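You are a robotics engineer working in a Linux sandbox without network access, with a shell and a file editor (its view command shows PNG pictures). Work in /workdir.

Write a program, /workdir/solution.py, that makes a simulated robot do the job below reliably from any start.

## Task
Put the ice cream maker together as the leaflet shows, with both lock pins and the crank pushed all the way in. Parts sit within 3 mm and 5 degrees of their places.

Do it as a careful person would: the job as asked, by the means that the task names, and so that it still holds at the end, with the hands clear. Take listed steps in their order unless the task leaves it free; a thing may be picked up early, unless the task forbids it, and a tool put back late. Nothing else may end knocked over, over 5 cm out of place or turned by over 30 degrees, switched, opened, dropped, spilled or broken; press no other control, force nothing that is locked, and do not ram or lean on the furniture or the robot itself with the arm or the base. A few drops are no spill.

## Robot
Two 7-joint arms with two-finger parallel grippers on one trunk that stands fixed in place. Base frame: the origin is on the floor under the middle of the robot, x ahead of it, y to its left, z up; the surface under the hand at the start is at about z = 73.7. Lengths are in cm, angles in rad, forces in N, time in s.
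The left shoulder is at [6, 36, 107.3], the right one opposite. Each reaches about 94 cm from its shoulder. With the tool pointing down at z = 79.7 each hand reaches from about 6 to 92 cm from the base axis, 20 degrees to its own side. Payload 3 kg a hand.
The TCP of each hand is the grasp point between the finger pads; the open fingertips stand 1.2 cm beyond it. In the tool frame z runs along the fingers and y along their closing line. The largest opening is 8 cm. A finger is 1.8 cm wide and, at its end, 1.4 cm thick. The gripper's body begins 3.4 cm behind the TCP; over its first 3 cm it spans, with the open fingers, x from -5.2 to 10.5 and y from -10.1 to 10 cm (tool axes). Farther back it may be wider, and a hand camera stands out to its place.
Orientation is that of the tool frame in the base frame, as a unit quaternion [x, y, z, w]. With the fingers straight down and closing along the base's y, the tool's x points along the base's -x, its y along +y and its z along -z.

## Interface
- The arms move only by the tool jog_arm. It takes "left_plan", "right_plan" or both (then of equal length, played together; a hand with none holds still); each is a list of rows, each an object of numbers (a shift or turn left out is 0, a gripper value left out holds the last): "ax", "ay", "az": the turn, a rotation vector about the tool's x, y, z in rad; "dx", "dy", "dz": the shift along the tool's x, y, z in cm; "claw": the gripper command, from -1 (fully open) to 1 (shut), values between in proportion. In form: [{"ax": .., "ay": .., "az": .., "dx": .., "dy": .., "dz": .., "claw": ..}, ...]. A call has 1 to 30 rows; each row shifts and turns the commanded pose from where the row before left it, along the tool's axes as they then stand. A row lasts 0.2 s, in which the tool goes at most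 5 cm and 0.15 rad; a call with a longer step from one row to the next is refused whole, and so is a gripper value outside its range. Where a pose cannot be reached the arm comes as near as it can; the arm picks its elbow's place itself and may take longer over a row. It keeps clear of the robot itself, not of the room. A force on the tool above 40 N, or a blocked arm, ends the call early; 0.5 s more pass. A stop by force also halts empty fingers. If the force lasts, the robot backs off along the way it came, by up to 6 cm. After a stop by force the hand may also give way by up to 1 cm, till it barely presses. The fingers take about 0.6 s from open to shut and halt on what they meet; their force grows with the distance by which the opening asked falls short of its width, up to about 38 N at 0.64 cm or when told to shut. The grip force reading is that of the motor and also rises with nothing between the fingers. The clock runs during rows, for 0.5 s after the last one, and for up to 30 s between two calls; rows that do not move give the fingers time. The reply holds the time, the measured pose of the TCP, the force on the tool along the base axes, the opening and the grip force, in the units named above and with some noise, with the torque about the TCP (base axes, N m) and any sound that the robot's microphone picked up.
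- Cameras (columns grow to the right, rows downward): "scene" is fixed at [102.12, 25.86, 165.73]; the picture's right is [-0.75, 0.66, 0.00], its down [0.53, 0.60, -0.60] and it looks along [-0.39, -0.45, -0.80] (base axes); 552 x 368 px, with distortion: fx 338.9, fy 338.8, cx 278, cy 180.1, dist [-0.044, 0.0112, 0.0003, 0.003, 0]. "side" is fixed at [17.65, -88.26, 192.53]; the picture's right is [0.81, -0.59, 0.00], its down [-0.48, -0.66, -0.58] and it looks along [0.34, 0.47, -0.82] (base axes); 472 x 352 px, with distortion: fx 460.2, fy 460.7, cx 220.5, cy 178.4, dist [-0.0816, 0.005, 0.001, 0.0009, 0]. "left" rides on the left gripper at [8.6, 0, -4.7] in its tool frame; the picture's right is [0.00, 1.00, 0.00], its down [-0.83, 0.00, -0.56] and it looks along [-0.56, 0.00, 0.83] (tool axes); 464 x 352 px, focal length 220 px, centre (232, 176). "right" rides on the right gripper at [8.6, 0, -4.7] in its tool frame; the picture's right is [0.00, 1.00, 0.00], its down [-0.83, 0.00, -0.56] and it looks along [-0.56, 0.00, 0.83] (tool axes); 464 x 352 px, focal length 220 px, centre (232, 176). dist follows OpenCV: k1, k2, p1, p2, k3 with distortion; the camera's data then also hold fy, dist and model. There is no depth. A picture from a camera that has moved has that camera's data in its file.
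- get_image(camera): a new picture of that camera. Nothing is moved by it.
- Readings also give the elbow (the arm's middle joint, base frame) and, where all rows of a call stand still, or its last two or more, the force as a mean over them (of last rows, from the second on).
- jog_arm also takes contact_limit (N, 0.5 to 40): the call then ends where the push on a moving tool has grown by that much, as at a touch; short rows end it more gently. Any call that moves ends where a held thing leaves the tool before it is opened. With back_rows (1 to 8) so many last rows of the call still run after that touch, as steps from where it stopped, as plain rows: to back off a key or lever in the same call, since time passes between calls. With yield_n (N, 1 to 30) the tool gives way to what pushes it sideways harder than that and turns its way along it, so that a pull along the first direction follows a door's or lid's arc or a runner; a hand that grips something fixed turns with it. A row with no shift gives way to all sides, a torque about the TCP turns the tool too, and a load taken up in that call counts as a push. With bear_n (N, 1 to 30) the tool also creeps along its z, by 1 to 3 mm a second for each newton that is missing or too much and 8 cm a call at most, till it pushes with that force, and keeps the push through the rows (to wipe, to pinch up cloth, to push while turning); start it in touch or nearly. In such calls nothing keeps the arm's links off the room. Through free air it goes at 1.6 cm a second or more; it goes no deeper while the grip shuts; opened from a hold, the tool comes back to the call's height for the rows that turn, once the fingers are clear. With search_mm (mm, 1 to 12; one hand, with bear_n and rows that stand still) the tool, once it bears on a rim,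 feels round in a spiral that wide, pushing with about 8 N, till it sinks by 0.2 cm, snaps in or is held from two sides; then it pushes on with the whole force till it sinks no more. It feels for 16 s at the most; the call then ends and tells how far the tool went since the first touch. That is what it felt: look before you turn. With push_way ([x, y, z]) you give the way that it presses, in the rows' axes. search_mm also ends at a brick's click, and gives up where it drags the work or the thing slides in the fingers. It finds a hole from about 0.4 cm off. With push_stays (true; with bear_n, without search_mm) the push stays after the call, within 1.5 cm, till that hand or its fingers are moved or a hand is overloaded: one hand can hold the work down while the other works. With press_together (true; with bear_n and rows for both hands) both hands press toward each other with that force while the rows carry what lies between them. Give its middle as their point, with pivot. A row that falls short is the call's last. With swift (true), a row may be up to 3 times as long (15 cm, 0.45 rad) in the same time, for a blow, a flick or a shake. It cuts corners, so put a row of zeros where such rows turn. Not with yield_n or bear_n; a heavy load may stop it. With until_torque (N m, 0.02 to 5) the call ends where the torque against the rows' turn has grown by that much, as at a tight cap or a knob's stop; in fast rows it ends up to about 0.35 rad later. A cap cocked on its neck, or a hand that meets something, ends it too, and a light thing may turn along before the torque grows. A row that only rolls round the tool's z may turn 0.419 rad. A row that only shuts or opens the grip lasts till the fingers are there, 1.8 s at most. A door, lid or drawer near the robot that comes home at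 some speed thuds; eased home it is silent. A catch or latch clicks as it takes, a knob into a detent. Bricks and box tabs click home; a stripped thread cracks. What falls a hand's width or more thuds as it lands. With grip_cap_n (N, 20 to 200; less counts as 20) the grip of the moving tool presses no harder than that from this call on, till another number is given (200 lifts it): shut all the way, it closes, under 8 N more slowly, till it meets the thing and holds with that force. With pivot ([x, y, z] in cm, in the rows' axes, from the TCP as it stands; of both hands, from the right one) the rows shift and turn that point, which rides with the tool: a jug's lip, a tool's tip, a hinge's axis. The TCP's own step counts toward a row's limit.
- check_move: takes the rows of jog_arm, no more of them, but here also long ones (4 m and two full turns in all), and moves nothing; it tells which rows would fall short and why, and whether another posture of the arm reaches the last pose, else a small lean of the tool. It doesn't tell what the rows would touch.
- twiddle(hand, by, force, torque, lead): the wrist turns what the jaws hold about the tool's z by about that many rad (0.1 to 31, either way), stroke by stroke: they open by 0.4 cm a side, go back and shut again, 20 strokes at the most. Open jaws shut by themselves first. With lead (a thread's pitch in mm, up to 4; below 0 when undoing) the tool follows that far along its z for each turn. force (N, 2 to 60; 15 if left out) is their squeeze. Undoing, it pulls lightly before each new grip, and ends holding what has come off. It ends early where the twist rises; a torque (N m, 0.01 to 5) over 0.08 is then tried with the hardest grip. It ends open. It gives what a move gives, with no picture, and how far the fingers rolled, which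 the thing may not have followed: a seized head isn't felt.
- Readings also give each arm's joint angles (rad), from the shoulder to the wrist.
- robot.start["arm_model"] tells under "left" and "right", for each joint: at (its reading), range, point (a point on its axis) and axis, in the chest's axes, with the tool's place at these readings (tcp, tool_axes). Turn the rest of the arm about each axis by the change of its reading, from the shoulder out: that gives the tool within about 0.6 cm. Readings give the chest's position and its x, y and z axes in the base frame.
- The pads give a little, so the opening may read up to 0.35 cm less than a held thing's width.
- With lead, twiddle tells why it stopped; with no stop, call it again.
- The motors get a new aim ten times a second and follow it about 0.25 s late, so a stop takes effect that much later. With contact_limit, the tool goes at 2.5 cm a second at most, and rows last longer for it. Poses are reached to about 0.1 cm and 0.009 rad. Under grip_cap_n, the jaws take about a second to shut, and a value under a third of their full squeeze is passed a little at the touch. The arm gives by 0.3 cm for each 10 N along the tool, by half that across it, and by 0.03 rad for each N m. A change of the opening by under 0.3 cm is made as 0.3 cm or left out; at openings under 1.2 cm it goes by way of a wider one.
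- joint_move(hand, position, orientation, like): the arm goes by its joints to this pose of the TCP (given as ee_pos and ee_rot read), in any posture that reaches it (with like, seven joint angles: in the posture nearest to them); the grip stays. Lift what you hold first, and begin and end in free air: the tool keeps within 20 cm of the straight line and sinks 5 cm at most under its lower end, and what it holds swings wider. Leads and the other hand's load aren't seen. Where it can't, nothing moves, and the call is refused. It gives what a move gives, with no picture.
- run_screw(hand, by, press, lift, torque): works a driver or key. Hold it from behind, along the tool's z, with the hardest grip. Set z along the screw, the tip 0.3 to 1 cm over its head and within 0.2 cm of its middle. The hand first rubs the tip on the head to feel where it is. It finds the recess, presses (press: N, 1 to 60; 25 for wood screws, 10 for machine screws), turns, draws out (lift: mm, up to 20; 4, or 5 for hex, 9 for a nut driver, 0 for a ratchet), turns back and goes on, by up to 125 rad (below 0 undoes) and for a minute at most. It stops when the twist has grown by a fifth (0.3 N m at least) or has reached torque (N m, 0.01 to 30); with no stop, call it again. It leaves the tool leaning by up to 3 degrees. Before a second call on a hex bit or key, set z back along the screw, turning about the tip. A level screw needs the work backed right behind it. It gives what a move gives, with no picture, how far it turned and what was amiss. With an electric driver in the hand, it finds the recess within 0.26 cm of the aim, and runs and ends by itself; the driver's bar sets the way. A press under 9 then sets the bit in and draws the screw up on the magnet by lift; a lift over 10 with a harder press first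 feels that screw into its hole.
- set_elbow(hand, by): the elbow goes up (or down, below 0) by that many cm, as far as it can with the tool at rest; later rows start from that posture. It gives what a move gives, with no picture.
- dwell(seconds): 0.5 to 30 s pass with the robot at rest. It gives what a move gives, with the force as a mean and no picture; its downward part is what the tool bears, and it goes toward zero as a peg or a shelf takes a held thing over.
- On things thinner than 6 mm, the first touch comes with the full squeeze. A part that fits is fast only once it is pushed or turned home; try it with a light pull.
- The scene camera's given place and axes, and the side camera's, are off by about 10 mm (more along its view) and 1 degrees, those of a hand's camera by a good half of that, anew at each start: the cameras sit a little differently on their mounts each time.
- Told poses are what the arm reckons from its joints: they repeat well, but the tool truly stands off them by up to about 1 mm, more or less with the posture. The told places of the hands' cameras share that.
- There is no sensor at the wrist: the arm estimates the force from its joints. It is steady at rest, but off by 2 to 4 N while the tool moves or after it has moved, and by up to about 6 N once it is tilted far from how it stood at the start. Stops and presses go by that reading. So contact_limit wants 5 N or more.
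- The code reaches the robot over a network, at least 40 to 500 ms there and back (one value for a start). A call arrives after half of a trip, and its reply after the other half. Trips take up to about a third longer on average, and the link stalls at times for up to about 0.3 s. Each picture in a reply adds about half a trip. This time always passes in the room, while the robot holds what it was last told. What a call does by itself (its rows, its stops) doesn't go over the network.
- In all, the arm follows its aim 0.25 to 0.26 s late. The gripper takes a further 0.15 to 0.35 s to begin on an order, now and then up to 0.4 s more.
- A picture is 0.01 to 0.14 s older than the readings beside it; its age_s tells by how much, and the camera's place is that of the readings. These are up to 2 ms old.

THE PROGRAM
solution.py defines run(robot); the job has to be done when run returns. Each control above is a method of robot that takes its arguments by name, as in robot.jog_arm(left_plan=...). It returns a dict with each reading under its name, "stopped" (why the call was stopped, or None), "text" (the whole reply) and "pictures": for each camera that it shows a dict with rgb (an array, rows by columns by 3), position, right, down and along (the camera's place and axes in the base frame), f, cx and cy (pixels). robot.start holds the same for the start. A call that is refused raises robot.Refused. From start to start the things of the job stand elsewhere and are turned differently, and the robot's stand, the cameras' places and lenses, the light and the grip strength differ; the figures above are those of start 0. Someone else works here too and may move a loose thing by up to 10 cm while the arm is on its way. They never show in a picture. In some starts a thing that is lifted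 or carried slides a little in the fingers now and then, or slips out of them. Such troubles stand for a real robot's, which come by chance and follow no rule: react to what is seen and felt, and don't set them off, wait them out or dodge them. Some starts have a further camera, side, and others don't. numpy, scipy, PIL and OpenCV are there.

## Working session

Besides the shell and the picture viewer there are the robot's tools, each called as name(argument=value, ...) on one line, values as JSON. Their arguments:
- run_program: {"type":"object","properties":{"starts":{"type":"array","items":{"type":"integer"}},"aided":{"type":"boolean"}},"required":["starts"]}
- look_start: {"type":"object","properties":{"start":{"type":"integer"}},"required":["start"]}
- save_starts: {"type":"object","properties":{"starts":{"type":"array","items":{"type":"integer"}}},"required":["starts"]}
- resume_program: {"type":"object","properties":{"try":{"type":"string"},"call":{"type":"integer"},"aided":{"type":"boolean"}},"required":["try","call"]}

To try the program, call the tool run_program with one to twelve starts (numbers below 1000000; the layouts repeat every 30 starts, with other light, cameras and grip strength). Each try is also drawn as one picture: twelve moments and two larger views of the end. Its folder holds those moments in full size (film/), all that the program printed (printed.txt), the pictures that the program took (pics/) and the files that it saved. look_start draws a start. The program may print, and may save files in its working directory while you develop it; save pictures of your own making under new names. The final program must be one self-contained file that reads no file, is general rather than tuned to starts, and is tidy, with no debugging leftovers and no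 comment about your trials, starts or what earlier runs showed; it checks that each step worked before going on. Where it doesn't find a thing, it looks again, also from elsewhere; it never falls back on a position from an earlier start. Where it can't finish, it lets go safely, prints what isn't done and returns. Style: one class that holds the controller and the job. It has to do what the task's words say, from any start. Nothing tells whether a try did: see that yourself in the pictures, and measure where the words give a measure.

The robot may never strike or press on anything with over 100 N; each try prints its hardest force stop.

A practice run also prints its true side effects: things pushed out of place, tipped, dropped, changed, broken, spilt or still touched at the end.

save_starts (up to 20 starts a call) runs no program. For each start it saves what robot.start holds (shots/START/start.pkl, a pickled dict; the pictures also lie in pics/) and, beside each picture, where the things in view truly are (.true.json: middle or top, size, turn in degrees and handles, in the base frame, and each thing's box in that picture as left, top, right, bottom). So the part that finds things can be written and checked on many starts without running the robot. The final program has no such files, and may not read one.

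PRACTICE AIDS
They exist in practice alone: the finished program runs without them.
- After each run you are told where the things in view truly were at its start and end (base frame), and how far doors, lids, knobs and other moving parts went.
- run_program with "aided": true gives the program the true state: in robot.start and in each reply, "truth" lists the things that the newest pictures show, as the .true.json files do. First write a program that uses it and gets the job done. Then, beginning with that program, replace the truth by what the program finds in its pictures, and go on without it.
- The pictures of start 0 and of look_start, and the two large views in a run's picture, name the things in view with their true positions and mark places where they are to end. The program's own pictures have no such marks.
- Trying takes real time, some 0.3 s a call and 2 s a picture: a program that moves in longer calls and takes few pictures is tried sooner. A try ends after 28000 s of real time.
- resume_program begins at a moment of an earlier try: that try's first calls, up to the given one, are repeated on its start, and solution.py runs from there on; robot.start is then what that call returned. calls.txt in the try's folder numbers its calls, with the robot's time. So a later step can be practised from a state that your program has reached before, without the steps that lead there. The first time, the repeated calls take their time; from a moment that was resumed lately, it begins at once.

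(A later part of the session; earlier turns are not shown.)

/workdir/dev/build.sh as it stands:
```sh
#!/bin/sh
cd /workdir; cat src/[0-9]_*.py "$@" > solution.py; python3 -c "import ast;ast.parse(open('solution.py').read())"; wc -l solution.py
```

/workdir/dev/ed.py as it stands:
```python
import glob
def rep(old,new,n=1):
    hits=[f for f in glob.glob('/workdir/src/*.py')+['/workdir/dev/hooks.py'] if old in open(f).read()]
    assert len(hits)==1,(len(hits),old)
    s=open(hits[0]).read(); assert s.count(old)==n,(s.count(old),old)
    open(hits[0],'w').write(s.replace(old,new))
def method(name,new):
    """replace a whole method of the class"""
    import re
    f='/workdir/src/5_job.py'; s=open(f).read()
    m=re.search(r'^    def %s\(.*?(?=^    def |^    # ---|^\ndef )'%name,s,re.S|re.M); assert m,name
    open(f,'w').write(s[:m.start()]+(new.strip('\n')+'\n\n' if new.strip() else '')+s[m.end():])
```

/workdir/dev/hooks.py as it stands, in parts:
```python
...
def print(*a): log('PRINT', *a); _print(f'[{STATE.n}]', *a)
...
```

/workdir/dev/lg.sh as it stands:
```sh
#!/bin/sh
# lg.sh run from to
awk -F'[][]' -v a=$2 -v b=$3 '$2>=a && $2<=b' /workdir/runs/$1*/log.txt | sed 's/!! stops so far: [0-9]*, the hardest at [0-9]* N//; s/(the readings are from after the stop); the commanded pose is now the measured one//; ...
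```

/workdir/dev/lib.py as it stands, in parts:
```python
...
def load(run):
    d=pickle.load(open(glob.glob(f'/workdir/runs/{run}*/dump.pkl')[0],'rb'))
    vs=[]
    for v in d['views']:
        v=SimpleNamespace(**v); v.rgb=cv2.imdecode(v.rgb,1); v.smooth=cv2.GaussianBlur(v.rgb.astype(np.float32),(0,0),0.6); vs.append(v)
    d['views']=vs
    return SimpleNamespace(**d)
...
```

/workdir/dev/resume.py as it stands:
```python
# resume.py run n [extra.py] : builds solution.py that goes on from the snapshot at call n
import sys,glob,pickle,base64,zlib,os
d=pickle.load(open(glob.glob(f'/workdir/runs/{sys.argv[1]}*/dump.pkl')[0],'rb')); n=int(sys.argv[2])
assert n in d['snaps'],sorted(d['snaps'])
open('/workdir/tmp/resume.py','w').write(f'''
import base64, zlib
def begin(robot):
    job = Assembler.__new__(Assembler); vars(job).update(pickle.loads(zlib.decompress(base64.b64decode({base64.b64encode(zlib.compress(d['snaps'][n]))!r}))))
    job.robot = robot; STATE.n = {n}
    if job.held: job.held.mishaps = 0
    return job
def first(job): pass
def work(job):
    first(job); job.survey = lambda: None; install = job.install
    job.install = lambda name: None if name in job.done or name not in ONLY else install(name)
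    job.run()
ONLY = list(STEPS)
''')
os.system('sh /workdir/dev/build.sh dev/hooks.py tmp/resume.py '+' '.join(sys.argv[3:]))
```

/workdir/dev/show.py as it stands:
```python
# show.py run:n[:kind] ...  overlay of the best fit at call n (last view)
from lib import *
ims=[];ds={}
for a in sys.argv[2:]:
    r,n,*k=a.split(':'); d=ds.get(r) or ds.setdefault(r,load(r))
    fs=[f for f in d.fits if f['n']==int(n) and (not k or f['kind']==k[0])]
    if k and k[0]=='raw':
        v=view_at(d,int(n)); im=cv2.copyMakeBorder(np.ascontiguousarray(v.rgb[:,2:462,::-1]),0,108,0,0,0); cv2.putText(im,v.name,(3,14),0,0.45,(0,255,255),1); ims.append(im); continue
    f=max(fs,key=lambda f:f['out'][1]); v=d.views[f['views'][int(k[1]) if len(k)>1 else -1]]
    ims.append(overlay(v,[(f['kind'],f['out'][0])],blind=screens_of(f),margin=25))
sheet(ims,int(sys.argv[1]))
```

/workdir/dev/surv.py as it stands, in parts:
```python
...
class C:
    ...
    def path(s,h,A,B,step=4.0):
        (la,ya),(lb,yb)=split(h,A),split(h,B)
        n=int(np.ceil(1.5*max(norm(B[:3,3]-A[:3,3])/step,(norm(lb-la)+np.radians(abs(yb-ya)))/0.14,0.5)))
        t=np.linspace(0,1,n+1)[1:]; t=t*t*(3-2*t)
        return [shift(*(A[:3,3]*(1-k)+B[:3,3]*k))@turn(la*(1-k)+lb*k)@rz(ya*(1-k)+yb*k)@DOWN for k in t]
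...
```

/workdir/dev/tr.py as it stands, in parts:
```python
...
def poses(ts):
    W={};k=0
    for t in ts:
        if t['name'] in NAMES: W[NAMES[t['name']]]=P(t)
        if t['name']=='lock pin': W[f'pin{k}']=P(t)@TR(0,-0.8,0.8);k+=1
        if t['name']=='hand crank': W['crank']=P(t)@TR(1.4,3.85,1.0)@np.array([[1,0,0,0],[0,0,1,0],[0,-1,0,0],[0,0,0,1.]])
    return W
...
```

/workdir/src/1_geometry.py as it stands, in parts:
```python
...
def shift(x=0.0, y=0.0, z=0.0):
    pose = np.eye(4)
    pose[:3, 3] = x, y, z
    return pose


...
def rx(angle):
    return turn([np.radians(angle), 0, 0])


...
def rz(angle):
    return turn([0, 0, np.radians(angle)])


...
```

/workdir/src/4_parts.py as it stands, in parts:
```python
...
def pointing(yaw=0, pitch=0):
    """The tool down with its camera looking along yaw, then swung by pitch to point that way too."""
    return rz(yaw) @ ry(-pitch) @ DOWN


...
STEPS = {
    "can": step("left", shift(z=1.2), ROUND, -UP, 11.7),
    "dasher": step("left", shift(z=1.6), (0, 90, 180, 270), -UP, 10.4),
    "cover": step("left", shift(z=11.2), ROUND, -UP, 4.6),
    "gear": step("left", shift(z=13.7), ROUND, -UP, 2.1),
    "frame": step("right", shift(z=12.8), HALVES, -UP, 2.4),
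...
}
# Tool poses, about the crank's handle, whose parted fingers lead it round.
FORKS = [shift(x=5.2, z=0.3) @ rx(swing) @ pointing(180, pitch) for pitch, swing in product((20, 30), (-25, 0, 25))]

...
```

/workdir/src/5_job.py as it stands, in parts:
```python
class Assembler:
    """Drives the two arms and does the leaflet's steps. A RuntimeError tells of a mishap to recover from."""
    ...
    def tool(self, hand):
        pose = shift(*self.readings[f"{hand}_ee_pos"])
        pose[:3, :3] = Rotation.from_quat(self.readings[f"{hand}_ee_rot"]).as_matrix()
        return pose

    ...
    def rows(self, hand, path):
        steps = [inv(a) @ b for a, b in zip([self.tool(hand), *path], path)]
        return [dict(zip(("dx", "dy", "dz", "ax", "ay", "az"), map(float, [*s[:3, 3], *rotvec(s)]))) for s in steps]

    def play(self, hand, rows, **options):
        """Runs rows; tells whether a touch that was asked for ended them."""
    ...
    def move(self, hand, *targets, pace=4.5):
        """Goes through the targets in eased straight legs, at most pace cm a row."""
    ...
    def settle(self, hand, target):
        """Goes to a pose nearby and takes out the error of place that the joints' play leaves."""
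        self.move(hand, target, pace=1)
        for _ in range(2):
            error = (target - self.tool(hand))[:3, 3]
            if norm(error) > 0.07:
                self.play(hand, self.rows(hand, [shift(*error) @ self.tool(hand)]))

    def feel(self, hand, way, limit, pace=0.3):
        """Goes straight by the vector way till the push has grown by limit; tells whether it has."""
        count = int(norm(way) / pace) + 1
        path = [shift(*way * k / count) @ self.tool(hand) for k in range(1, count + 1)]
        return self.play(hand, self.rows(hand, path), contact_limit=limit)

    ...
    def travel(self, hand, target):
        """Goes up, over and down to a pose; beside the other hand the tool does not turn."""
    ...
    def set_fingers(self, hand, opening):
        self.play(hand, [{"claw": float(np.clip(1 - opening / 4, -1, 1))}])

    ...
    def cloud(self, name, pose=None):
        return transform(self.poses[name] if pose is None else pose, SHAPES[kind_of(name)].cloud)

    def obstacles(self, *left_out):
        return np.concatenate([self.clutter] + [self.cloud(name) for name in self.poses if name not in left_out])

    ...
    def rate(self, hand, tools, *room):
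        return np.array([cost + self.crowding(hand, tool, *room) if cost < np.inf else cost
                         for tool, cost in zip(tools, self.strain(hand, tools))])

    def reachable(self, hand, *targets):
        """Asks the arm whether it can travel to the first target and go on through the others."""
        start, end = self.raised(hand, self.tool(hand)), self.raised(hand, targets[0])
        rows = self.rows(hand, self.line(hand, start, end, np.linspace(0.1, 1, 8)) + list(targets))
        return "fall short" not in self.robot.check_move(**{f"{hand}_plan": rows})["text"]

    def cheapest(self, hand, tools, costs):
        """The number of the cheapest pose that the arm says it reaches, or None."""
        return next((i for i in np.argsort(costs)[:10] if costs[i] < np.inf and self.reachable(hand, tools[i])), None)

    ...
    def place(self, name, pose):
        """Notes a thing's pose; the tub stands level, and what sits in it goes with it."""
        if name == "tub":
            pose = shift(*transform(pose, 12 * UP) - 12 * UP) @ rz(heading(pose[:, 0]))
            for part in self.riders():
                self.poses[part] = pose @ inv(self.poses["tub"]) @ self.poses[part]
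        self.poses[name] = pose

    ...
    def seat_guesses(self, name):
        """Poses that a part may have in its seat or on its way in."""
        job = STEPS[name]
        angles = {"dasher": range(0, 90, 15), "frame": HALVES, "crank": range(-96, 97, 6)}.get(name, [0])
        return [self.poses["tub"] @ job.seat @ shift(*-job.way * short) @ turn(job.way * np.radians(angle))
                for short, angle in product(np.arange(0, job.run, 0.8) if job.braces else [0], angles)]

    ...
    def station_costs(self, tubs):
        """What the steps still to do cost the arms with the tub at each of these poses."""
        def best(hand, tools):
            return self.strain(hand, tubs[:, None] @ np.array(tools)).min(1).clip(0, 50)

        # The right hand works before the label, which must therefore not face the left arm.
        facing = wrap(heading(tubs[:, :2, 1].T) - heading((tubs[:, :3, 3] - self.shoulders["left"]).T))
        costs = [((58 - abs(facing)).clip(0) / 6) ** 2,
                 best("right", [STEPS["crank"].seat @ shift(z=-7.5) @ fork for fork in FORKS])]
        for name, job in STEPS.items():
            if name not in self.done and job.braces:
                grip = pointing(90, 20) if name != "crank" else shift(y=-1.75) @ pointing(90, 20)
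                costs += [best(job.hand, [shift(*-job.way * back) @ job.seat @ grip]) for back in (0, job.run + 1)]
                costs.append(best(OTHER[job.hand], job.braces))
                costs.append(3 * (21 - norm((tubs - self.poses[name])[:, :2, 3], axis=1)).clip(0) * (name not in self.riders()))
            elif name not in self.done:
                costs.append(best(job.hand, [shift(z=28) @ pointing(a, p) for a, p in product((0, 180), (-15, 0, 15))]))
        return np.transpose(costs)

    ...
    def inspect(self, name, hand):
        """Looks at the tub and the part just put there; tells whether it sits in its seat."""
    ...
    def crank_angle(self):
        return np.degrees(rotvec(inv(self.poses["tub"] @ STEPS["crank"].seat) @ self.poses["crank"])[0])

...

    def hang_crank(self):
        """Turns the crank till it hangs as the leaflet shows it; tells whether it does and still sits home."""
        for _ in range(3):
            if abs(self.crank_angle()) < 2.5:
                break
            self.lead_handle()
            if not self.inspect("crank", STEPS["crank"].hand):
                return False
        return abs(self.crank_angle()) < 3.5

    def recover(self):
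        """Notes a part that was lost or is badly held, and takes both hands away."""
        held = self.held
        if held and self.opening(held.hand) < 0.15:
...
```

```bash
cd /workdir; sh dev/lg.sh 024_start195 374 379 250; grep -E "INSPECT crank" runs/024_start193/log.txt;  sh dev/lg.sh 024_start193 452 470 220 | grep -v refit; cd dev; python3 show.py 3 024_start195:363:raw 024_start195:365:raw 024_start195:377:raw 024_start195:379:raw 024_start193:452:raw 024_start193:466:raw
```

```text
[374] . r hang_crank>lead_handle>move 4 t 697.5 [77.99 -7.15 86.42] F [-4. -0. -4.] w 4.06 1.5 j 0.9 
[375] . r inspect>look_at>travel>move 30 t 704.1 [67.18 0.13 99.16] F [-1. 1. -1.] w 4.0 0.1 j 0.4 
[376] . r inspect>look_at>travel>move 8 t 706.3 [65.75 1.14 99.45] F [-1. -0. -2.] w 4.0 0.0 j 0.3 
[378] . r inspect>look_at>travel>move 12 t 709.4 [67.28 -1.82 99.45] F [-1. 2. -2.] w 4.0 0.0 j 0.4 
[379] refit ok framed tub n=1 v=2 share 0.44 moved 0.83 err [ 0.03 -0.08 -0.15] yaw 0.4 tilt 0.0/0
[379] refit FAIL crank n=265 v=2 share 0.13 moved 0.18 err [ 5.51 0.98 -6.7 ] yaw -0.7 tilt 30.5/57
[379] INSPECT crank False [-0.04 0.13 0.59] [-0.04 -0.11 -0.07]
[454] INSPECT crank True [0.1  0.11 1.09] [ 0.1  -0.03  0.08]
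[468] INSPECT crank False [0.1  0.11 1.09] [ 0.1  -0.03  0.08]
[453] . r inspect>look_at>travel>move 12 t 908.8 [ 69.32 -2.63 101.22] F [-1. 1. -1.] w 1.77 0.2 j 0.2 
[454] INSPECT crank True [0.1 0.11 1.09] [ 0.1 -0.03 0.08]
[456] . r hang_crank>lead_handle>set_fingers 1 t 930.4 [ 69.32 -2.63 101.22] F [-1. 1. -1.] w 3.97 0.1 j 0.2 
[457] . r hang_crank>lead_handle>travel>move 25 t 936.1 [ 73.7 -14.32 94.8 ] F [-3. 1. 5.] w 3.97 0.1 j 0.7 
[458] . r hang_crank>lead_handle>feel 13 t 939.5 [ 73.76 -12.32 91.48] F [-2. 1. 3.] w 3.97 0.0 j 0.7 {'cl': 7} 
[459] . r hang_crank>lead_handle>set_fingers 1 t 940.6 [ 73.75 -12.32 91.55] F [-2. 1. 2.] w 2.35 0.2 j 0.7 
[460] . r hang_crank>lead_handle>move 29 t 947.1 [79.06 -6.78 84.7 ] F [-4. -2. -0.] w 2.41 1.2 j 0.6 
[461] . r hang_crank>lead_handle>settle>move 1 t 948.0 [79.14 -6.78 84.73] F [-5. -1. -1.] w 2.41 1.8 j 0.6 
[462] . r hang_crank>lead_handle>set_fingers 1 t 949.3 [79.19 -6.78 84.87] F [-2. 2. 1.] w 4.0 0.2 j 0.6 
[463] . r hang_crank>lead_handle>move 5 t 951.0 [79.05 -8.89 88.24] F [-3. 3. -2.] w 4.03 1.1 j 0.6 
[464] . r inspect>look_at>travel>move 30 t 957.8 [ 68.4 -0.55 100.9 ] F [ 1. 0. -1.] w 4.0 0.1 j 0.1 
[465] . r inspect>look_at>travel>move 7 t 959.9 [ 67.39 0.28 101.1 ] F [1. 0. 0.] w 4.0 0.1 j 0.0 
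[467] . r inspect>look_at>travel>move 12 t 963.4 [ 69.09 -2.72 101.25] F [-1. 3. 1.] w 4.0 0.1 j 0.2 
[468] INSPECT crank False [0.1 0.11 1.09] [ 0.1 -0.03 0.08]
[469] . l work>recover>move 1 t 987.8 [ 37.91 42.02 112.79] F [1. 0. 0.] w 0.0 26.5 j -0.1 
[470] . r work>recover>move 1 t 988.7 [ 69.08 -2.71 101.23] F [-1. 3. 1.] w 4.0 0.1 j 0.2 
```

View /workdir/tmp/a.png

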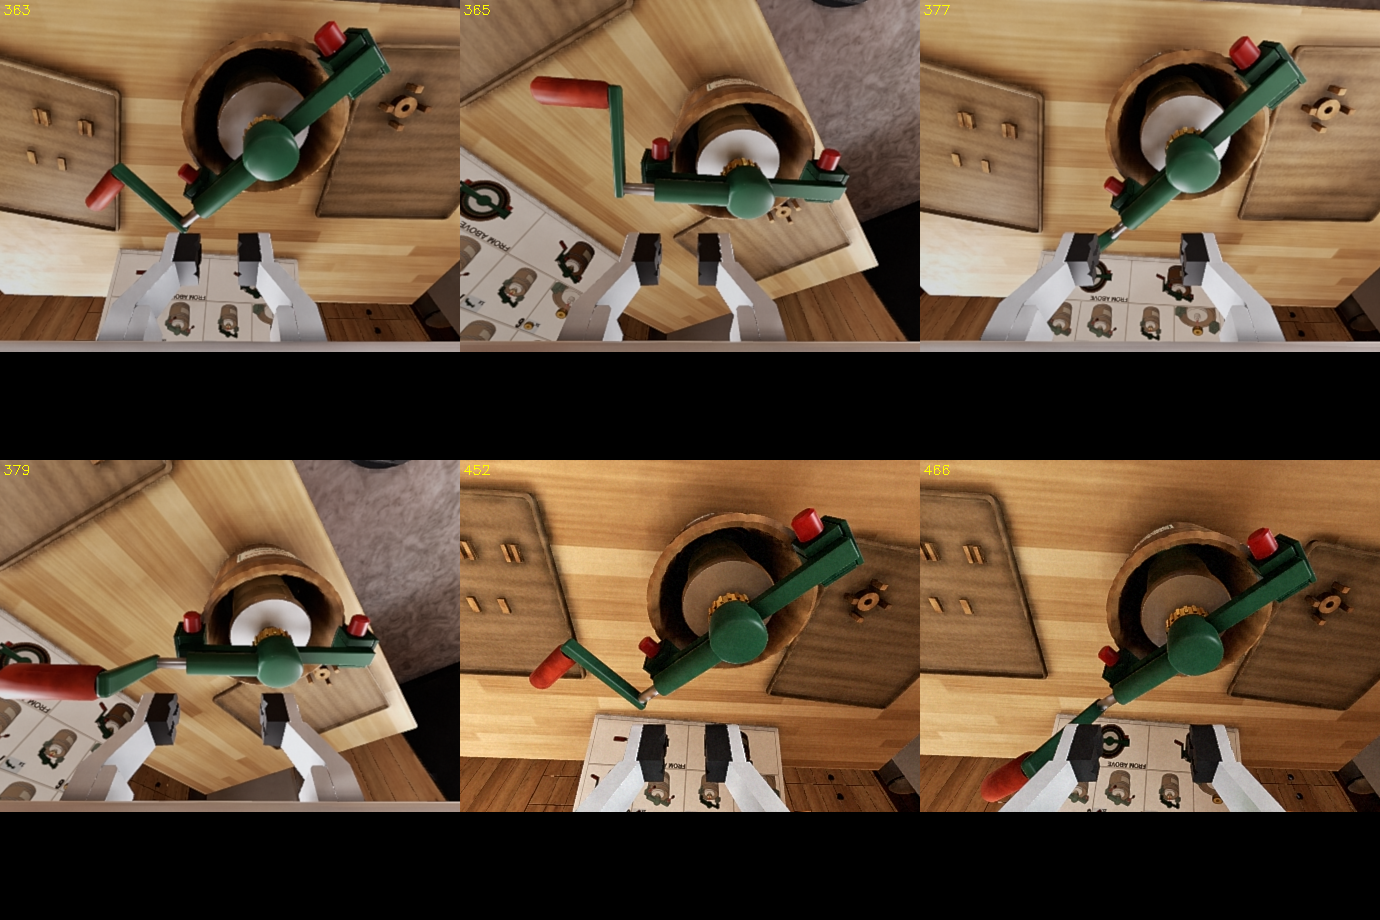

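```bash
cd /workdir; cat > solution.py <<'EOF'
def run(robot):
    for c in ("right","scene","left"): robot.get_image(camera=c)
EOF
```

```text
(no output)
```

resume_program(try="024_start195", call=372, aided=true)

```text
start 195: the program ran to its end; ended at 694 s after 3 calls; force stops 0; side effects: icecream crank is still touched; picture: runs/025_start195/film.png
truly, at the start (base frame, cm): ice cream tub middle [80.6, 0.2, 80.7], turned 79.0 degrees; cream can middle [66.4, 35.1, 79.1], turned 5.0 degrees; dasher middle [64.7, 25.9, 80.8], turned -86.0 degrees; can cover middle [80.9, 38.0, 74.9], turned -54.0 degrees; drive gear middle [79.1, 27.0, 74.3], turned -86.0 degrees; gear frame middle [85.4, -33.9, 76.6], turned -87.0 degrees; lock pin middle [71.6, -19.1, 74.5], turned -101.0 degrees; lock pin middle [70.4, -25.0, 74.5], turned -101.0 degrees; hand crank middle [74.2, -30.6, 74.7], turned -101.0 degrees; can tray middle [71.7, 32.9, 74.5], turned -86.0 degrees
truly, at the end (base frame, cm): ice cream tub middle [65.6, 5.3, 80.7], turned -35.0 degrees; cream can middle [65.6, 5.2, 79.7], turned 62.0 degrees; dasher middle [65.6, 5.3, 81.8], turned -125.0 degrees; can cover middle [65.6, 5.3, 85.5], turned -119.0 degrees; drive gear middle [65.6, 5.3, 87.4], turned -121.0 degrees; gear frame middle [65.5, 5.4, 88.9], turned -35.0 degrees; lock pin middle [71.7, 0.0, 87.2], turned -35.0 degrees; lock pin middle [58.4, 9.1, 87.1], turned -33.0 degrees; hand crank middle [72.4, -1.6, 87.2], turned -33.0 degrees; gear tray middle [78.5, -29.2, 73.8], turned -101.0 degrees; ice cream maker leaflet middle [112.0, 0.3, 86.4], turned -90.0 degrees; can tray middle [71.7, 32.9, 74.5], turned -86.0 degrees
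```

```bash
cd /workdir; sh dev/build.sh dev/hooks.py; ls runs/025_start195/pics | tail -8; python3 -c "
import cv2,glob,numpy as np
r=cv2.imread(sorted(glob.glob('runs/025_start195/pics/*right.png'))[-1]); s=cv2.imread(sorted(glob.glob('runs/025_start195/pics/*scene.png'))[-1])
s=cv2.resize(s[90:290,130:380],(880,704),interpolation=cv2.INTER_CUBIC)
cv2.imwrite('tmp/a.png',np.hstack([np.vstack([r,r*0]),s]))"
```

```text
1489 solution.py
417_right.json
417_right.png
418_scene.json
418_scene.png
419_left.json
419_left.png
```

View /workdir/tmp/a.png

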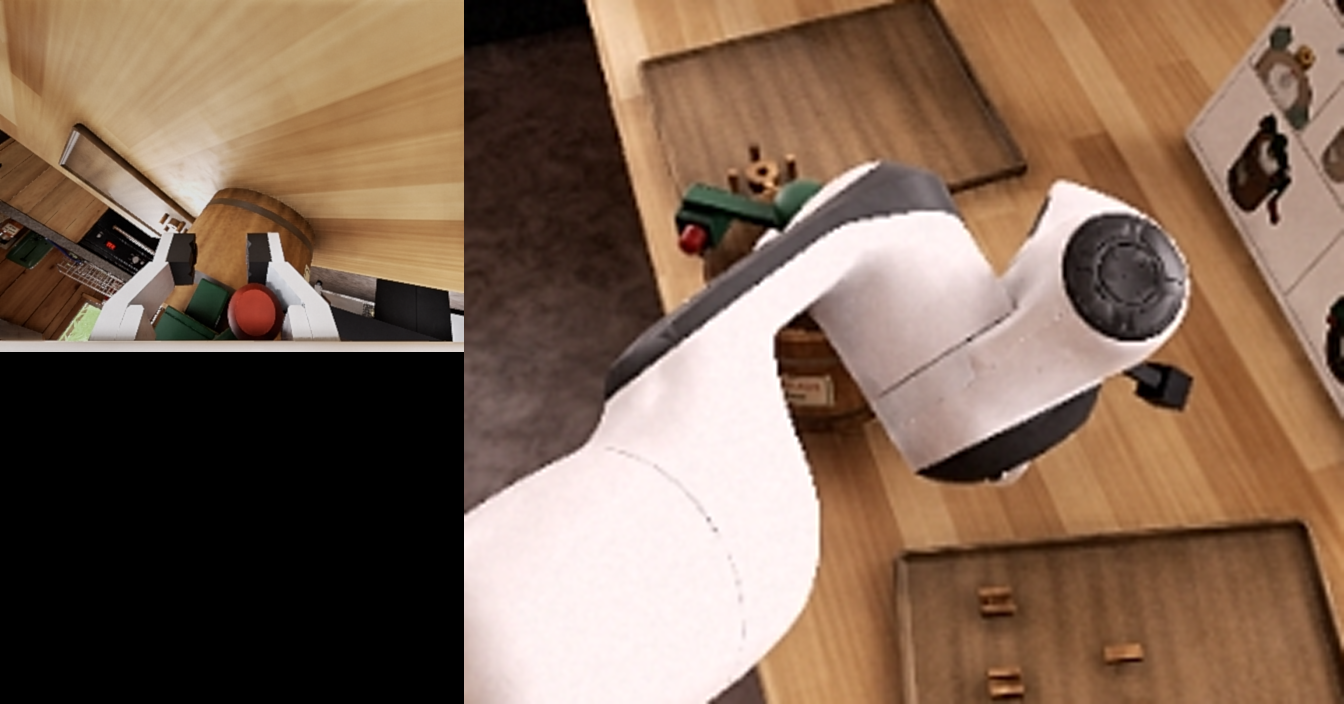

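```bash
cd /workdir; cat > tmp/e.py <<'EOF'
import sys; sys.path.insert(0,'dev')
from ed import *
method('lead_handle','''    def turn_crank(self, first, last):
        """Turns the crank by its handle from one angle to another; the hand leans along with it."""
        job = STEPS["crank"]
        hand, others = job.hand, self.obstacles("crank")
        cranks = np.array([self.poses["tub"] @ job.seat @ rx(angle) for angle in np.linspace(first, last, 14)])
        strokes = [cranks @ shift(z=-7.5) @ rx(-(first + last) / 2) @ hold for hold in HANDLE_HOLDS]
        costs = sum(self.rate(hand, [tools[k] for tools in strokes], 4, others, self.cloud("crank", cranks[k])) for k in (0, -1))
        best = self.cheapest(hand, strokes, costs)
        if best is None:
            raise RuntimeError("the hand cannot get at the crank's handle")
        tool, *path = strokes[best]
        self.set_fingers(hand, 4)
        self.travel(hand, tool @ shift(z=-4))
        self.settle(hand, tool @ shift(z=-3))
        if self.feel(hand, (tool - self.tool(hand))[:3, 3], 7):
            raise RuntimeError("the fingers met something on the way to the handle")
        self.set_fingers(hand, 0)
        try:
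            self.play(hand, self.rows(hand, path))
            self.poses["crank"] = cranks[-1]
        finally:
            self.set_fingers(hand, 5)
            self.move(hand, self.tool(hand) @ shift(z=-5), pace=1.5)
''')
method('hang_crank','''    def hang_crank(self):
        """Turns the crank till it hangs as the leaflet shows it; tells whether it does and still sits home."""
        for _ in range(3):
            angle = self.crank_angle()
            if abs(angle) < 2.5:
                break
            stops = np.linspace(angle, 0, int(abs(angle) / 40) + 2)
            for first, last in zip(stops, stops[1:]):
                self.turn_crank(first, last)
            if not self.inspect("crank", STEPS["crank"].hand):
                return False
        return abs(self.crank_angle()) < 3.5
''')
rep('''# Tool poses, about the crank's handle, whose parted fingers lead it round.
FORKS = [shift(x=5.2, z=0.3) @ rx(swing) @ pointing(180, pitch) for pitch, swing in product((20, 30), (-25, 0, 25))]''',
'''# Tool poses, about the root of the crank's handle, that hold it midway through a stroke.
HANDLE_HOLDS = [shift(x=5) @ rx(swing) @ pointing(180, pitch) @ shift(z=-0.3)
                for pitch, swing in product((12, 20, 30), (-25, -12, 0, 12, 25))]''')
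rep('''shift(z=-7.5) @ fork for fork in FORKS])]''','''shift(z=-7.5) @ hold for hold in HANDLE_HOLDS[5:]])]''')
rep('''        """The number of the cheapest pose that the arm says it reaches, or None."""
        return next((i for i in np.argsort(costs)[:10] if costs[i] < np.inf and self.reachable(hand, tools[i])), None)''',
'''        """The number of the cheapest pose, or row of poses, that the arm says it reaches, or None."""
        return next((i for i in np.argsort(costs)[:10]
                     if costs[i] < np.inf and self.reachable(hand, *np.reshape(tools[i], (-1, 4, 4)))), None)''')
rep('range(-96, 97, 6)','range(0, 360, 6)')
rep('np.arange(0, job.run, 0.8) if job.braces','np.linspace(0, 0.85 * job.run, 6) if job.braces')
EOF
python3 tmp/e.py; cat > tmp/j.py <<'EOF'
import sys; sys.path.insert(0,'/workdir/dev')
from lib import *
d=pickle.load(open('/workdir/runs/024_start195/dump.pkl','rb'))
j=Assembler.__new__(Assembler); vars(j).update(pickle.loads(d['snaps'][386]))
job=STEPS['crank']
for x,y,yaw in [(66,5,-36),(68.4,4,-44),(60.3,20.6,-60),(70,0,-30),(72,0,-50),(64,-10,-20),(62,15,-72)]:
  j.place('tub',shift(x,y,j.table)@rz(yaw))
  print(x,y,yaw,j.station_costs(j.poses['tub'][None])[0])
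  for first,last in ((-78,-39),(-39,0),(78,39),(39,0),(4,0)):
    cranks = np.array([j.poses["tub"] @ job.seat @ rx(angle) for angle in np.linspace(first, last, 14)])
    strokes = [cranks @ shift(z=-7.5) @ rx(-(first + last) / 2) @ hold for hold in HANDLE_HOLDS]
    costs = sum(j.rate('right', [tools[k] for tools in strokes], 4, j.obstacles('crank'), j.cloud("crank", cranks[k])) for k in (0, -1))
    print('   ',first,costs.round(0))
EOF
python3 tmp/j.py
```

```text
66 5 -36 [0.   3.51 0.4  0.5  0.64 0.  ]
    -78 [inf inf inf  6.  3. inf inf inf 11.  5. inf inf inf inf  9.]
    -39 [inf inf inf 13.  5. inf inf inf inf  8. inf inf inf inf 17.]
    78 [inf inf inf inf inf inf inf inf inf inf inf inf inf inf inf]
    39 [inf inf inf inf inf inf inf inf inf inf inf inf inf inf inf]
    4 [inf inf inf inf  7. inf inf inf inf  9. inf inf inf inf 20.]
68.4 4 -44 [0.   2.28 0.4  0.42 0.63 0.  ]
    -78 [inf inf inf  5.  3. inf inf inf  8.  4. inf inf inf inf  7.]
    -39 [inf inf inf 11.  4. inf inf inf inf  6. inf inf inf inf 11.]
    78 [inf inf inf inf inf inf inf inf inf inf inf inf inf inf inf]
    39 [inf inf inf inf inf inf inf inf inf inf inf inf inf inf inf]
    4 [inf inf inf inf  7. inf inf inf 16.  6. inf inf inf inf 13.]
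60.3 20.6 -60 [4.1  0.56 0.45 0.43 0.63 0.  ]
    -78 [inf 11.  2.  2.  3. inf 10.  3.  2.  3. inf  9.  3.  3.  4.]
    -39 [inf inf  9.  3.  3. inf inf  6.  3.  3. inf inf  6.  3.  4.]
    78 [inf inf inf inf  7. inf inf inf inf  8. inf inf inf inf  9.]
    39 [inf inf inf inf inf inf inf inf  7.  4. inf inf inf  7.  4.]
    4 [inf inf inf inf  6. inf 19.  4.  2.  3. inf 19.  5.  3.  4.]
70 0 -30 [ 0.   50.    0.43  4.17  0.65  0.  ]
    -78 [inf inf inf inf  9. inf inf inf inf inf inf inf inf inf inf]
    -39 [inf inf inf inf inf inf inf inf inf inf inf inf inf inf inf]
    78 [inf inf inf inf inf inf inf inf inf inf inf inf inf inf inf]
    39 [inf inf inf inf inf inf inf inf inf inf inf inf inf inf inf]
    4 [inf inf inf inf 23. inf inf inf inf inf inf inf inf inf inf]
72 0 -50 [0.   2.46 0.41 0.45 0.63 0.  ]
    -78 [inf inf inf  5.  3. inf inf inf  9.  4. inf inf inf inf  7.]
    -39 [inf inf inf 12.  4. inf inf inf inf  6. inf inf inf inf 11.]
    78 [inf inf inf inf inf inf inf inf inf inf inf inf inf inf inf]
    39 [inf inf inf inf inf inf inf inf inf inf inf inf inf inf inf]
    4 [inf inf inf inf  7. inf inf inf 18.  6. inf inf inf inf 14.]
64 -10 -20 [0.   5.07 0.4  0.44 0.74 0.  ]
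    -78 [inf inf 11.  6.  5. inf inf inf 13.  8. inf inf inf inf inf]
    -39 [inf inf inf  9.  5. inf inf inf inf 11. inf inf inf inf inf]
    78 [inf inf inf inf inf inf inf inf inf inf inf inf inf inf inf]
    39 [inf inf inf inf inf inf inf inf inf inf inf inf inf inf inf]
    4 [inf inf inf inf  8. inf inf inf 21. 12. inf inf inf inf inf]
62 15 -72 [10.49  0.41  0.49  0.46  0.63  0.  ]
    -78 [9. 2. 2. 2. 3. 7. 2. 2. 2. 3. 6. 3. 3. 3. 4.]
    -39 [inf inf  5.  3.  3. inf  4.  3.  3.  3. 10.  4.  3.  3.  4.]
    78 [inf inf inf  4.  3. inf inf inf  4.  3. inf inf 13.  5.  4.]
    39 [inf inf inf inf inf inf inf  4.  3.  4. inf 11.  4.  3.  4.]
    4 [18. inf inf inf  6. 14.  3.  2.  2.  3. 10.  3.  2.  3.  4.]
```

```bash
cd /workdir; cat > tmp/e.py <<'EOF'
import sys; sys.path.insert(0,'dev')
from ed import *
rep('product((12, 20, 30), (-25, -12, 0, 12, 25))','product((12, 20), (-12, 0, 12, 25, 37, 50))')
rep('HANDLE_HOLDS[5:]','HANDLE_HOLDS[6:10]')
EOF
python3 tmp/e.py; sed -i 's/for first,last in ((-78,-39),(-39,0),(78,39),(39,0),(4,0))/for first,last in ((-39,0),(78,39),(39,0))/' tmp/j.py; python3 tmp/j.py; sed "s/'right'/'left'/" tmp/j.py > tmp/j2.py; python3 tmp/j2.py | grep -v '\-39'
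```

```text
66 5 -36 [0.   3.51 0.4  0.5  0.64 0.  ]
    -39 [inf inf 13.  5.  5.  9. inf inf inf  8.  6. inf]
    78 [inf inf inf inf inf inf inf inf inf inf inf 17.]
    39 [inf inf inf inf 11.  8. inf inf inf inf 12. 10.]
68.4 4 -44 [0.   2.28 0.4  0.42 0.63 0.  ]
    -39 [inf inf 11.  4.  5.  9. inf inf inf  6.  5. inf]
    78 [inf inf inf inf inf inf inf inf inf inf inf 14.]
    39 [inf inf inf inf  9.  8. inf inf inf inf  9.  8.]
60.3 20.6 -60 [4.1  0.56 0.45 0.43 0.63 0.  ]
    -39 [inf  9.  3.  3.  4.  8. inf  6.  3.  3.  5. inf]
    78 [inf inf inf  7. inf inf inf inf inf  8.  6.  8.]
    39 [inf inf inf inf  8.  8. inf inf  7.  4.  5.  7.]
70 0 -30 [ 0.   50.    0.43  4.17  0.65  0.  ]
    -39 [inf inf inf inf 10. 11. inf inf inf inf 19. inf]
    78 [inf inf inf inf inf inf inf inf inf inf inf inf]
    39 [inf inf inf inf inf 18. inf inf inf inf inf inf]
72 0 -50 [0.   2.46 0.41 0.45 0.63 0.  ]
    -39 [inf inf 12.  4.  5. inf inf inf inf  6.  5. inf]
    78 [inf inf inf inf inf inf inf inf inf inf inf 15.]
    39 [inf inf inf inf 10.  8. inf inf inf inf 10.  9.]
64 -10 -20 [0.   5.07 0.4  0.44 0.74 0.  ]
    -39 [inf inf  9.  5.  6. 10. inf inf inf 11.  9. inf]
    78 [inf inf inf inf inf inf inf inf inf inf inf 18.]
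    39 [inf inf inf inf 11.  9. inf inf inf inf 14. 13.]
62 15 -72 [10.49  0.41  0.49  0.46  0.63  0.  ]
    -39 [inf  5.  3.  3.  4.  8.  4.  3.  3.  3.  5. inf]
    78 [inf inf  4.  3. inf inf inf inf  4.  3.  5.  8.]
    39 [inf inf inf inf  8.  8. inf  4.  3.  4.  5.  7.]
66 5 -36 [0.   3.51 0.4  0.5  0.64 0.  ]
    78 [inf inf inf inf inf inf inf inf inf inf inf inf]
    39 [inf inf inf inf inf inf inf inf inf inf inf inf]
68.4 4 -44 [0.   2.28 0.4  0.42 0.63 0.  ]
    78 [inf inf inf inf inf inf inf inf inf inf inf inf]
    39 [inf inf inf inf inf inf inf inf inf inf inf inf]
60.3 20.6 -60 [4.1  0.56 0.45 0.43 0.63 0.  ]
    78 [inf inf inf inf inf inf inf inf inf inf inf inf]
    39 [inf inf inf inf inf inf inf inf inf inf inf inf]
70 0 -30 [ 0.   50.    0.43  4.17  0.65  0.  ]
    78 [inf inf inf inf inf inf inf inf inf inf inf inf]
    39 [inf inf inf inf inf inf inf inf inf inf inf inf]
72 0 -50 [0.   2.46 0.41 0.45 0.63 0.  ]
    78 [inf inf inf inf inf inf inf inf inf inf inf inf]
    39 [inf inf inf inf inf inf inf inf inf inf inf inf]
64 -10 -20 [0.   5.07 0.4  0.44 0.74 0.  ]
    78 [inf inf inf inf inf inf inf inf inf inf inf inf]
    39 [inf inf inf inf inf inf inf inf inf inf inf inf]
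62 15 -72 [10.49  0.41  0.49  0.46  0.63  0.  ]
    78 [inf inf inf inf inf inf inf inf inf inf inf inf]
    39 [inf inf inf inf inf inf inf inf inf inf inf inf]
```

```bash
cd /workdir; cat > tmp/e.py <<'EOF'
import sys; sys.path.insert(0,'dev')
from ed import *
rep('shift(z=-7.5) @ hold for hold in HANDLE_HOLDS[6:10]','shift(5, 0, -7.5) @ rx(swing) @ pointing(180, 20) for swing in (0, 25)')
EOF
python3 tmp/e.py; python3 dev/resume.py 024_start195 321
```

```text
1513 solution.py
```

resume_program(try="024_start195", call=321, aided=true)

```text
start 195: the program ran to its end; ended at 819 s after 87 calls; force stops 0; side effects: none; picture: runs/026_start195/film.png
truly, at the start (base frame, cm): ice cream tub middle [80.6, 0.2, 80.7], turned 79.0 degrees; cream can middle [66.4, 35.1, 79.1], turned 5.0 degrees; dasher middle [64.7, 25.9, 80.8], turned -86.0 degrees; can cover middle [80.9, 38.0, 74.9], turned -54.0 degrees; drive gear middle [79.1, 27.0, 74.3], turned -86.0 degrees; gear frame middle [85.4, -33.9, 76.6], turned -87.0 degrees; lock pin middle [71.6, -19.1, 74.5], turned -101.0 degrees; lock pin middle [70.4, -25.0, 74.5], turned -101.0 degrees; hand crank middle [74.2, -30.6, 74.7], turned -101.0 degrees; can tray middle [71.7, 32.9, 74.5], turned -86.0 degrees
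truly, at the end (base frame, cm): ice cream tub middle [65.3, 4.9, 80.7], turned -39.0 degrees; cream can middle [65.4, 4.8, 79.7], turned 58.0 degrees; dasher middle [65.4, 4.9, 81.8], turned -129.0 degrees; can cover middle [65.4, 4.9, 85.5], turned -123.0 degrees; drive gear middle [65.4, 4.9, 87.4], turned -125.0 degrees; gear frame middle [65.3, 5.0, 88.8], turned -39.0 degrees; lock pin middle [71.1, -0.8, 87.1], turned -40.0 degrees; lock pin middle [58.4, 9.3, 87.1], turned -38.0 degrees; hand crank middle [72.7, -1.1, 86.5], turned -38.0 degrees
cpu 84 pics 15 done 8
```

```bash
cd /workdir; sh dev/lg.sh 026_start195 360 420 200 | grep -v "look_at>"; grep -E "ATTEMPT|SLIDE|INSPECT|PRINT|SETDOWN|HANDOVER|UNWIND" runs/024_start193/log.txt | head -26 | cut -c1-100
```

```text
[360] . r push_in>release>set_fingers 1 t 641.9 [72.57 -3.29 91.41] F [-1. 1. -3.] w 1.79 0.0 j 0.5 Fo [ 1. 0. -1.] [55.0, 12.92, 88.05] 
[361] . r push_in>release>move 5 t 643.5 [72.59 -4.26 95.38] F [-1. 1. -3.] w 1.76 0.0 j 0.5 Fo [ 1. 0. -1.] [55.0, 12.92, 88.05] 
[366] refit ok framed tub n=1 v=2 share 0.43 moved 0.29 err [-0.06 -0.08 -0.11] yaw 0.3 tilt 0.0/0
[366] refit ok crank n=361 v=2 share 0.62 moved 0.25 err [-0.08 -0.07 -0.09] yaw -0.1 tilt 74.1/15
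[366] INSPECT crank True [-0.04 0.22 1.65] [-0.04 -0.22 0.11]
[368] . r <lambda>>hang_crank>turn_crank>set_fingers 1 t 682.0 [67.78 -1.62 99.62] F [-1. 0. -2.] w 3.97 0.0 j 0.5 
[369] . r hang_crank>turn_crank>travel>move 22 t 687.0 [ 73.64 -11.69 92.29] F [-0. 0. -1.] w 3.97 0.1 j 0.8 
[370] . r hang_crank>turn_crank>settle>move 2 t 688.0 [ 73.46 -11.34 91.31] F [-1. 1. -0.] w 3.97 0.1 j 0.8 
[371] . r <lambda>>hang_crank>turn_crank>settle 1 t 688.8 [ 73.56 -11.55 91.46] F [-0. 2. -0.] w 3.97 0.1 j 0.8 
[372] . r <lambda>>hang_crank>turn_crank>settle 1 t 689.6 [ 73.52 -11.52 91.32] F [-0. 1. -0.] w 3.97 0.1 j 0.8 
[373] . r <lambda>>hang_crank>turn_crank>feel 10 t 692.2 [ 73.29 -10.76 88.36] F [-1. 0. 0.] w 3.97 0.0 j 0.7 {'cl': 7} 
[374] . r <lambda>>hang_crank>turn_crank>set_fingers 1 t 693.4 [ 73.32 -10.77 88.36] F [-2. -0. 0.] w 1.92 24.9 j 0.7 
[375] . r <lambda>>hang_crank>turn_crank 13 t 696.6 [74.88 -8.85 84.49] F [-2. -2. -2.] w 1.92 25.2 j 1.0 
[376] . r <lambda>>hang_crank>turn_crank>set_fingers 1 t 698.0 [74.9 -8.81 84.5 ] F [-1. 0. -2.] w 5.02 0.2 j 1.0 
[377] . r <lambda>>hang_crank>turn_crank>move 5 t 699.6 [ 73.6 -12.13 88.01] F [-1. 1. -2.] w 5.02 0.0 j 1.0 
[379] . r <lambda>>hang_crank>turn_crank>set_fingers 1 t 700.7 [ 73.6 -12.11 88.01] F [-1. 1. -2.] w 4.03 0.1 j 1.0 
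[380] . r hang_crank>turn_crank>travel>move 15 t 704.3 [75.26 -9.53 88.4 ] F [-2. 0. -1.] w 4.03 0.1 j 0.8 
[381] . r hang_crank>turn_crank>settle>move 2 t 705.3 [75.2 -9.42 87.45] F [-2. 0. -2.] w 4.03 0.0 j 0.8 
[382] . r <lambda>>hang_crank>turn_crank>feel 11 t 708.0 [74.9 -8.76 84.42] F [-1. 1. -0.] w 4.03 0.0 j 0.8 {'cl': 7} 
[383] . r <lambda>>hang_crank>turn_crank>set_fingers 1 t 709.2 [74.91 -8.76 84.43] F [-1. 1. -0.] w 1.92 24.9 j 0.8 
[384] . r <lambda>>hang_crank>turn_crank 13 t 712.4 [77.64 -5.36 82.9 ] F [-2. 1. -3.] w 1.92 24.8 j 1.0 
[385] . r <lambda>>hang_crank>turn_crank>set_fingers 1 t 713.6 [77.65 -5.32 82.95] F [-2. 1. -2.] w 5.02 0.1 j 1.0 
[386] . r <lambda>>hang_crank>turn_crank>move 6 t 715.4 [76.4 -8.59 86.54] F [-2. 1. -2.] w 5.02 0.0 j 1.0 
[391] refit ok framed tub n=1 v=2 share 0.42 moved 0.16 err [ 0.02 0.06 -0.12] yaw 0.6 tilt 0.0/0
[391] refit ok crank n=361 v=2 share 0.41 moved 0.10 err [ 0.14 0.12 -0.3 ] yaw -0.6 tilt 3.2/86
[391] INSPECT crank True [-0.03 0.11 1.46] [-0.03 -0.01 -0.09]
[393] . r <lambda>>hang_crank>turn_crank>set_fingers 1 t 756.5 [67.38 -1.8 99.39] F [-2. 0. -2.] w 4.03 0.1 j 0.5 
[394] . r hang_crank>turn_crank>travel>move 29 t 762.9 [76.72 -7.65 86.07] F [-2. 1. -2.] w 4.03 0.1 j 0.9 
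[395] . r hang_crank>turn_crank>settle>move 2 t 763.9 [77.03 -7.18 85.37] F [-2. 1. -2.] w 4.03 0.1 j 0.9 
[396] . r <lambda>>hang_crank>turn_crank>feel 11 t 766.7 [77.63 -5.42 82.87] F [-3. 0. -2.] w 4.03 0.1 j 0.9 {'cl': 7} 
[397] . r <lambda>>hang_crank>turn_crank>set_fingers 1 t 767.9 [77.63 -5.42 82.85] F [-2. -0. -2.] w 1.92 24.9 j 0.9 
[398] . r <lambda>>hang_crank>turn_crank 13 t 771.0 [77.77 -5.2 82.86] F [-1. -3. -2.] w 1.92 25.2 j 0.9 
[399] . r <lambda>>hang_crank>turn_crank>set_fingers 1 t 772.2 [77.71 -5.08 82.97] F [-3. 0. -2.] w 5.02 0.0 j 0.9 
[400] . r <lambda>>hang_crank>turn_crank>move 6 t 774.0 [76.66 -8.12 86.73] F [-3. 2. -2.] w 5.02 0.0 j 0.9 
[405] refit ok framed tub n=1 v=2 share 0.42 moved 0.04 err [ 0.11 0.03 -0.1 ] yaw 0.7 tilt 0.0/0
[405] refit ok crank n=361 v=2 share 0.38 moved 0.11 err [ 0.13 0.1 -0.29] yaw -1.2 tilt 1.8/88
[405] INSPECT crank True [-0.03 0.13 1.26] [-0.03 0.03 -0.1 ]
[406] . l work>withdraw>recover>move 1 t 813.6 [ 38.02 42.05 111.15] F [ 0. 1. -1.] w 0.0 13.8 j 0.0 
[407] . r work>withdraw>recover>move 1 t 814.4 [67.48 -1.71 99.48] F [-1. 1. -2.] w 5.02 0.1 j 0.5 
[408] . r withdraw>recover>park>travel>move 19 t 818.8 [ 37.88 -41.97 111.05] F [-2. 1. -1.] w 5.02 0.2 j 0.1 
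[42] ATTEMPT can t=116.3
[42] SLIDE [79.62 -0.25] -129 -> [67.62  4.25] -40 [0.  3.2 0.  0.  0.  0.  0.5 0.4 0.4 4.5 0.  0.4 
[63] SLIDE [68.72  3.32] -54 -> [67.22  4.82] -40 [0.  2.9 0.  0.  0.  0.  0.5 0.4 0.4 3.7 0.  0.4 0
[117] INSPECT can True [0.31 0.12 0.48] [-0.05 -0.05  0.31]
[117] ATTEMPT dasher t=288.6
[150] INSPECT dasher True [0.08 0.06 0.32] [-0.08  0.03  0.08]
[150] ATTEMPT cover t=343.3
[167] PRINT cover: the cover slipped out of the fingers
[174] ATTEMPT cover t=387.0
[190] PRINT cover: the cover slipped out of the fingers
[197] ATTEMPT cover t=428.5
[232] INSPECT cover True [0.21 0.01 0.81] [0.02 0.   0.21]
[232] ATTEMPT gear t=487.1
[265] INSPECT gear True [0.2  0.19 0.34] [ 0.18 -0.08  0.2 ]
[265] ATTEMPT frame t=542.4
[303] INSPECT frame True [-0.03  0.08  0.62] [ 0.01 -0.05 -0.03]
[303] ATTEMPT pin 1 t=614.5
[325] UNWIND right [-0.419, 0.529, 0.49, 1.632, -0.283, 1.044, 0.131] [0.009, 0.476, -0.019, 1.637, 
[355] INSPECT pin 1 True [-0.06  0.02  0.91] [-0.03  0.06  0.  ]
[355] ATTEMPT pin 2 t=712.9
[404] INSPECT pin 2 True [-0.03  0.06  0.61] [0.04 0.03 0.04]
[404] ATTEMPT crank t=807.8
[454] INSPECT crank True [0.1  0.11 1.09] [ 0.1  -0.03  0.08]
[468] INSPECT crank False [0.1  0.11 1.09] [ 0.1  -0.03  0.08]
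[475] ATTEMPT crank t=1001.4
[497] PRINT crank: the crank is nowhere to be seen
```

```bash
cd /workdir; cat > tmp/e.py <<'EOF'
import sys; sys.path.insert(0,'dev')
from ed import *
rep('''            stops = np.linspace(angle, 0, int(abs(angle) / 40) + 2)
''','''            # Pads and wrist give a little, so the hand goes past the bottom.
            stops = np.linspace(angle, -2 * np.sign(angle), int(abs(angle) / 40) + 2)
''')
EOF
python3 tmp/e.py; sh dev/build.sh dev/hooks.py
```

```text
1501 solution.py
```

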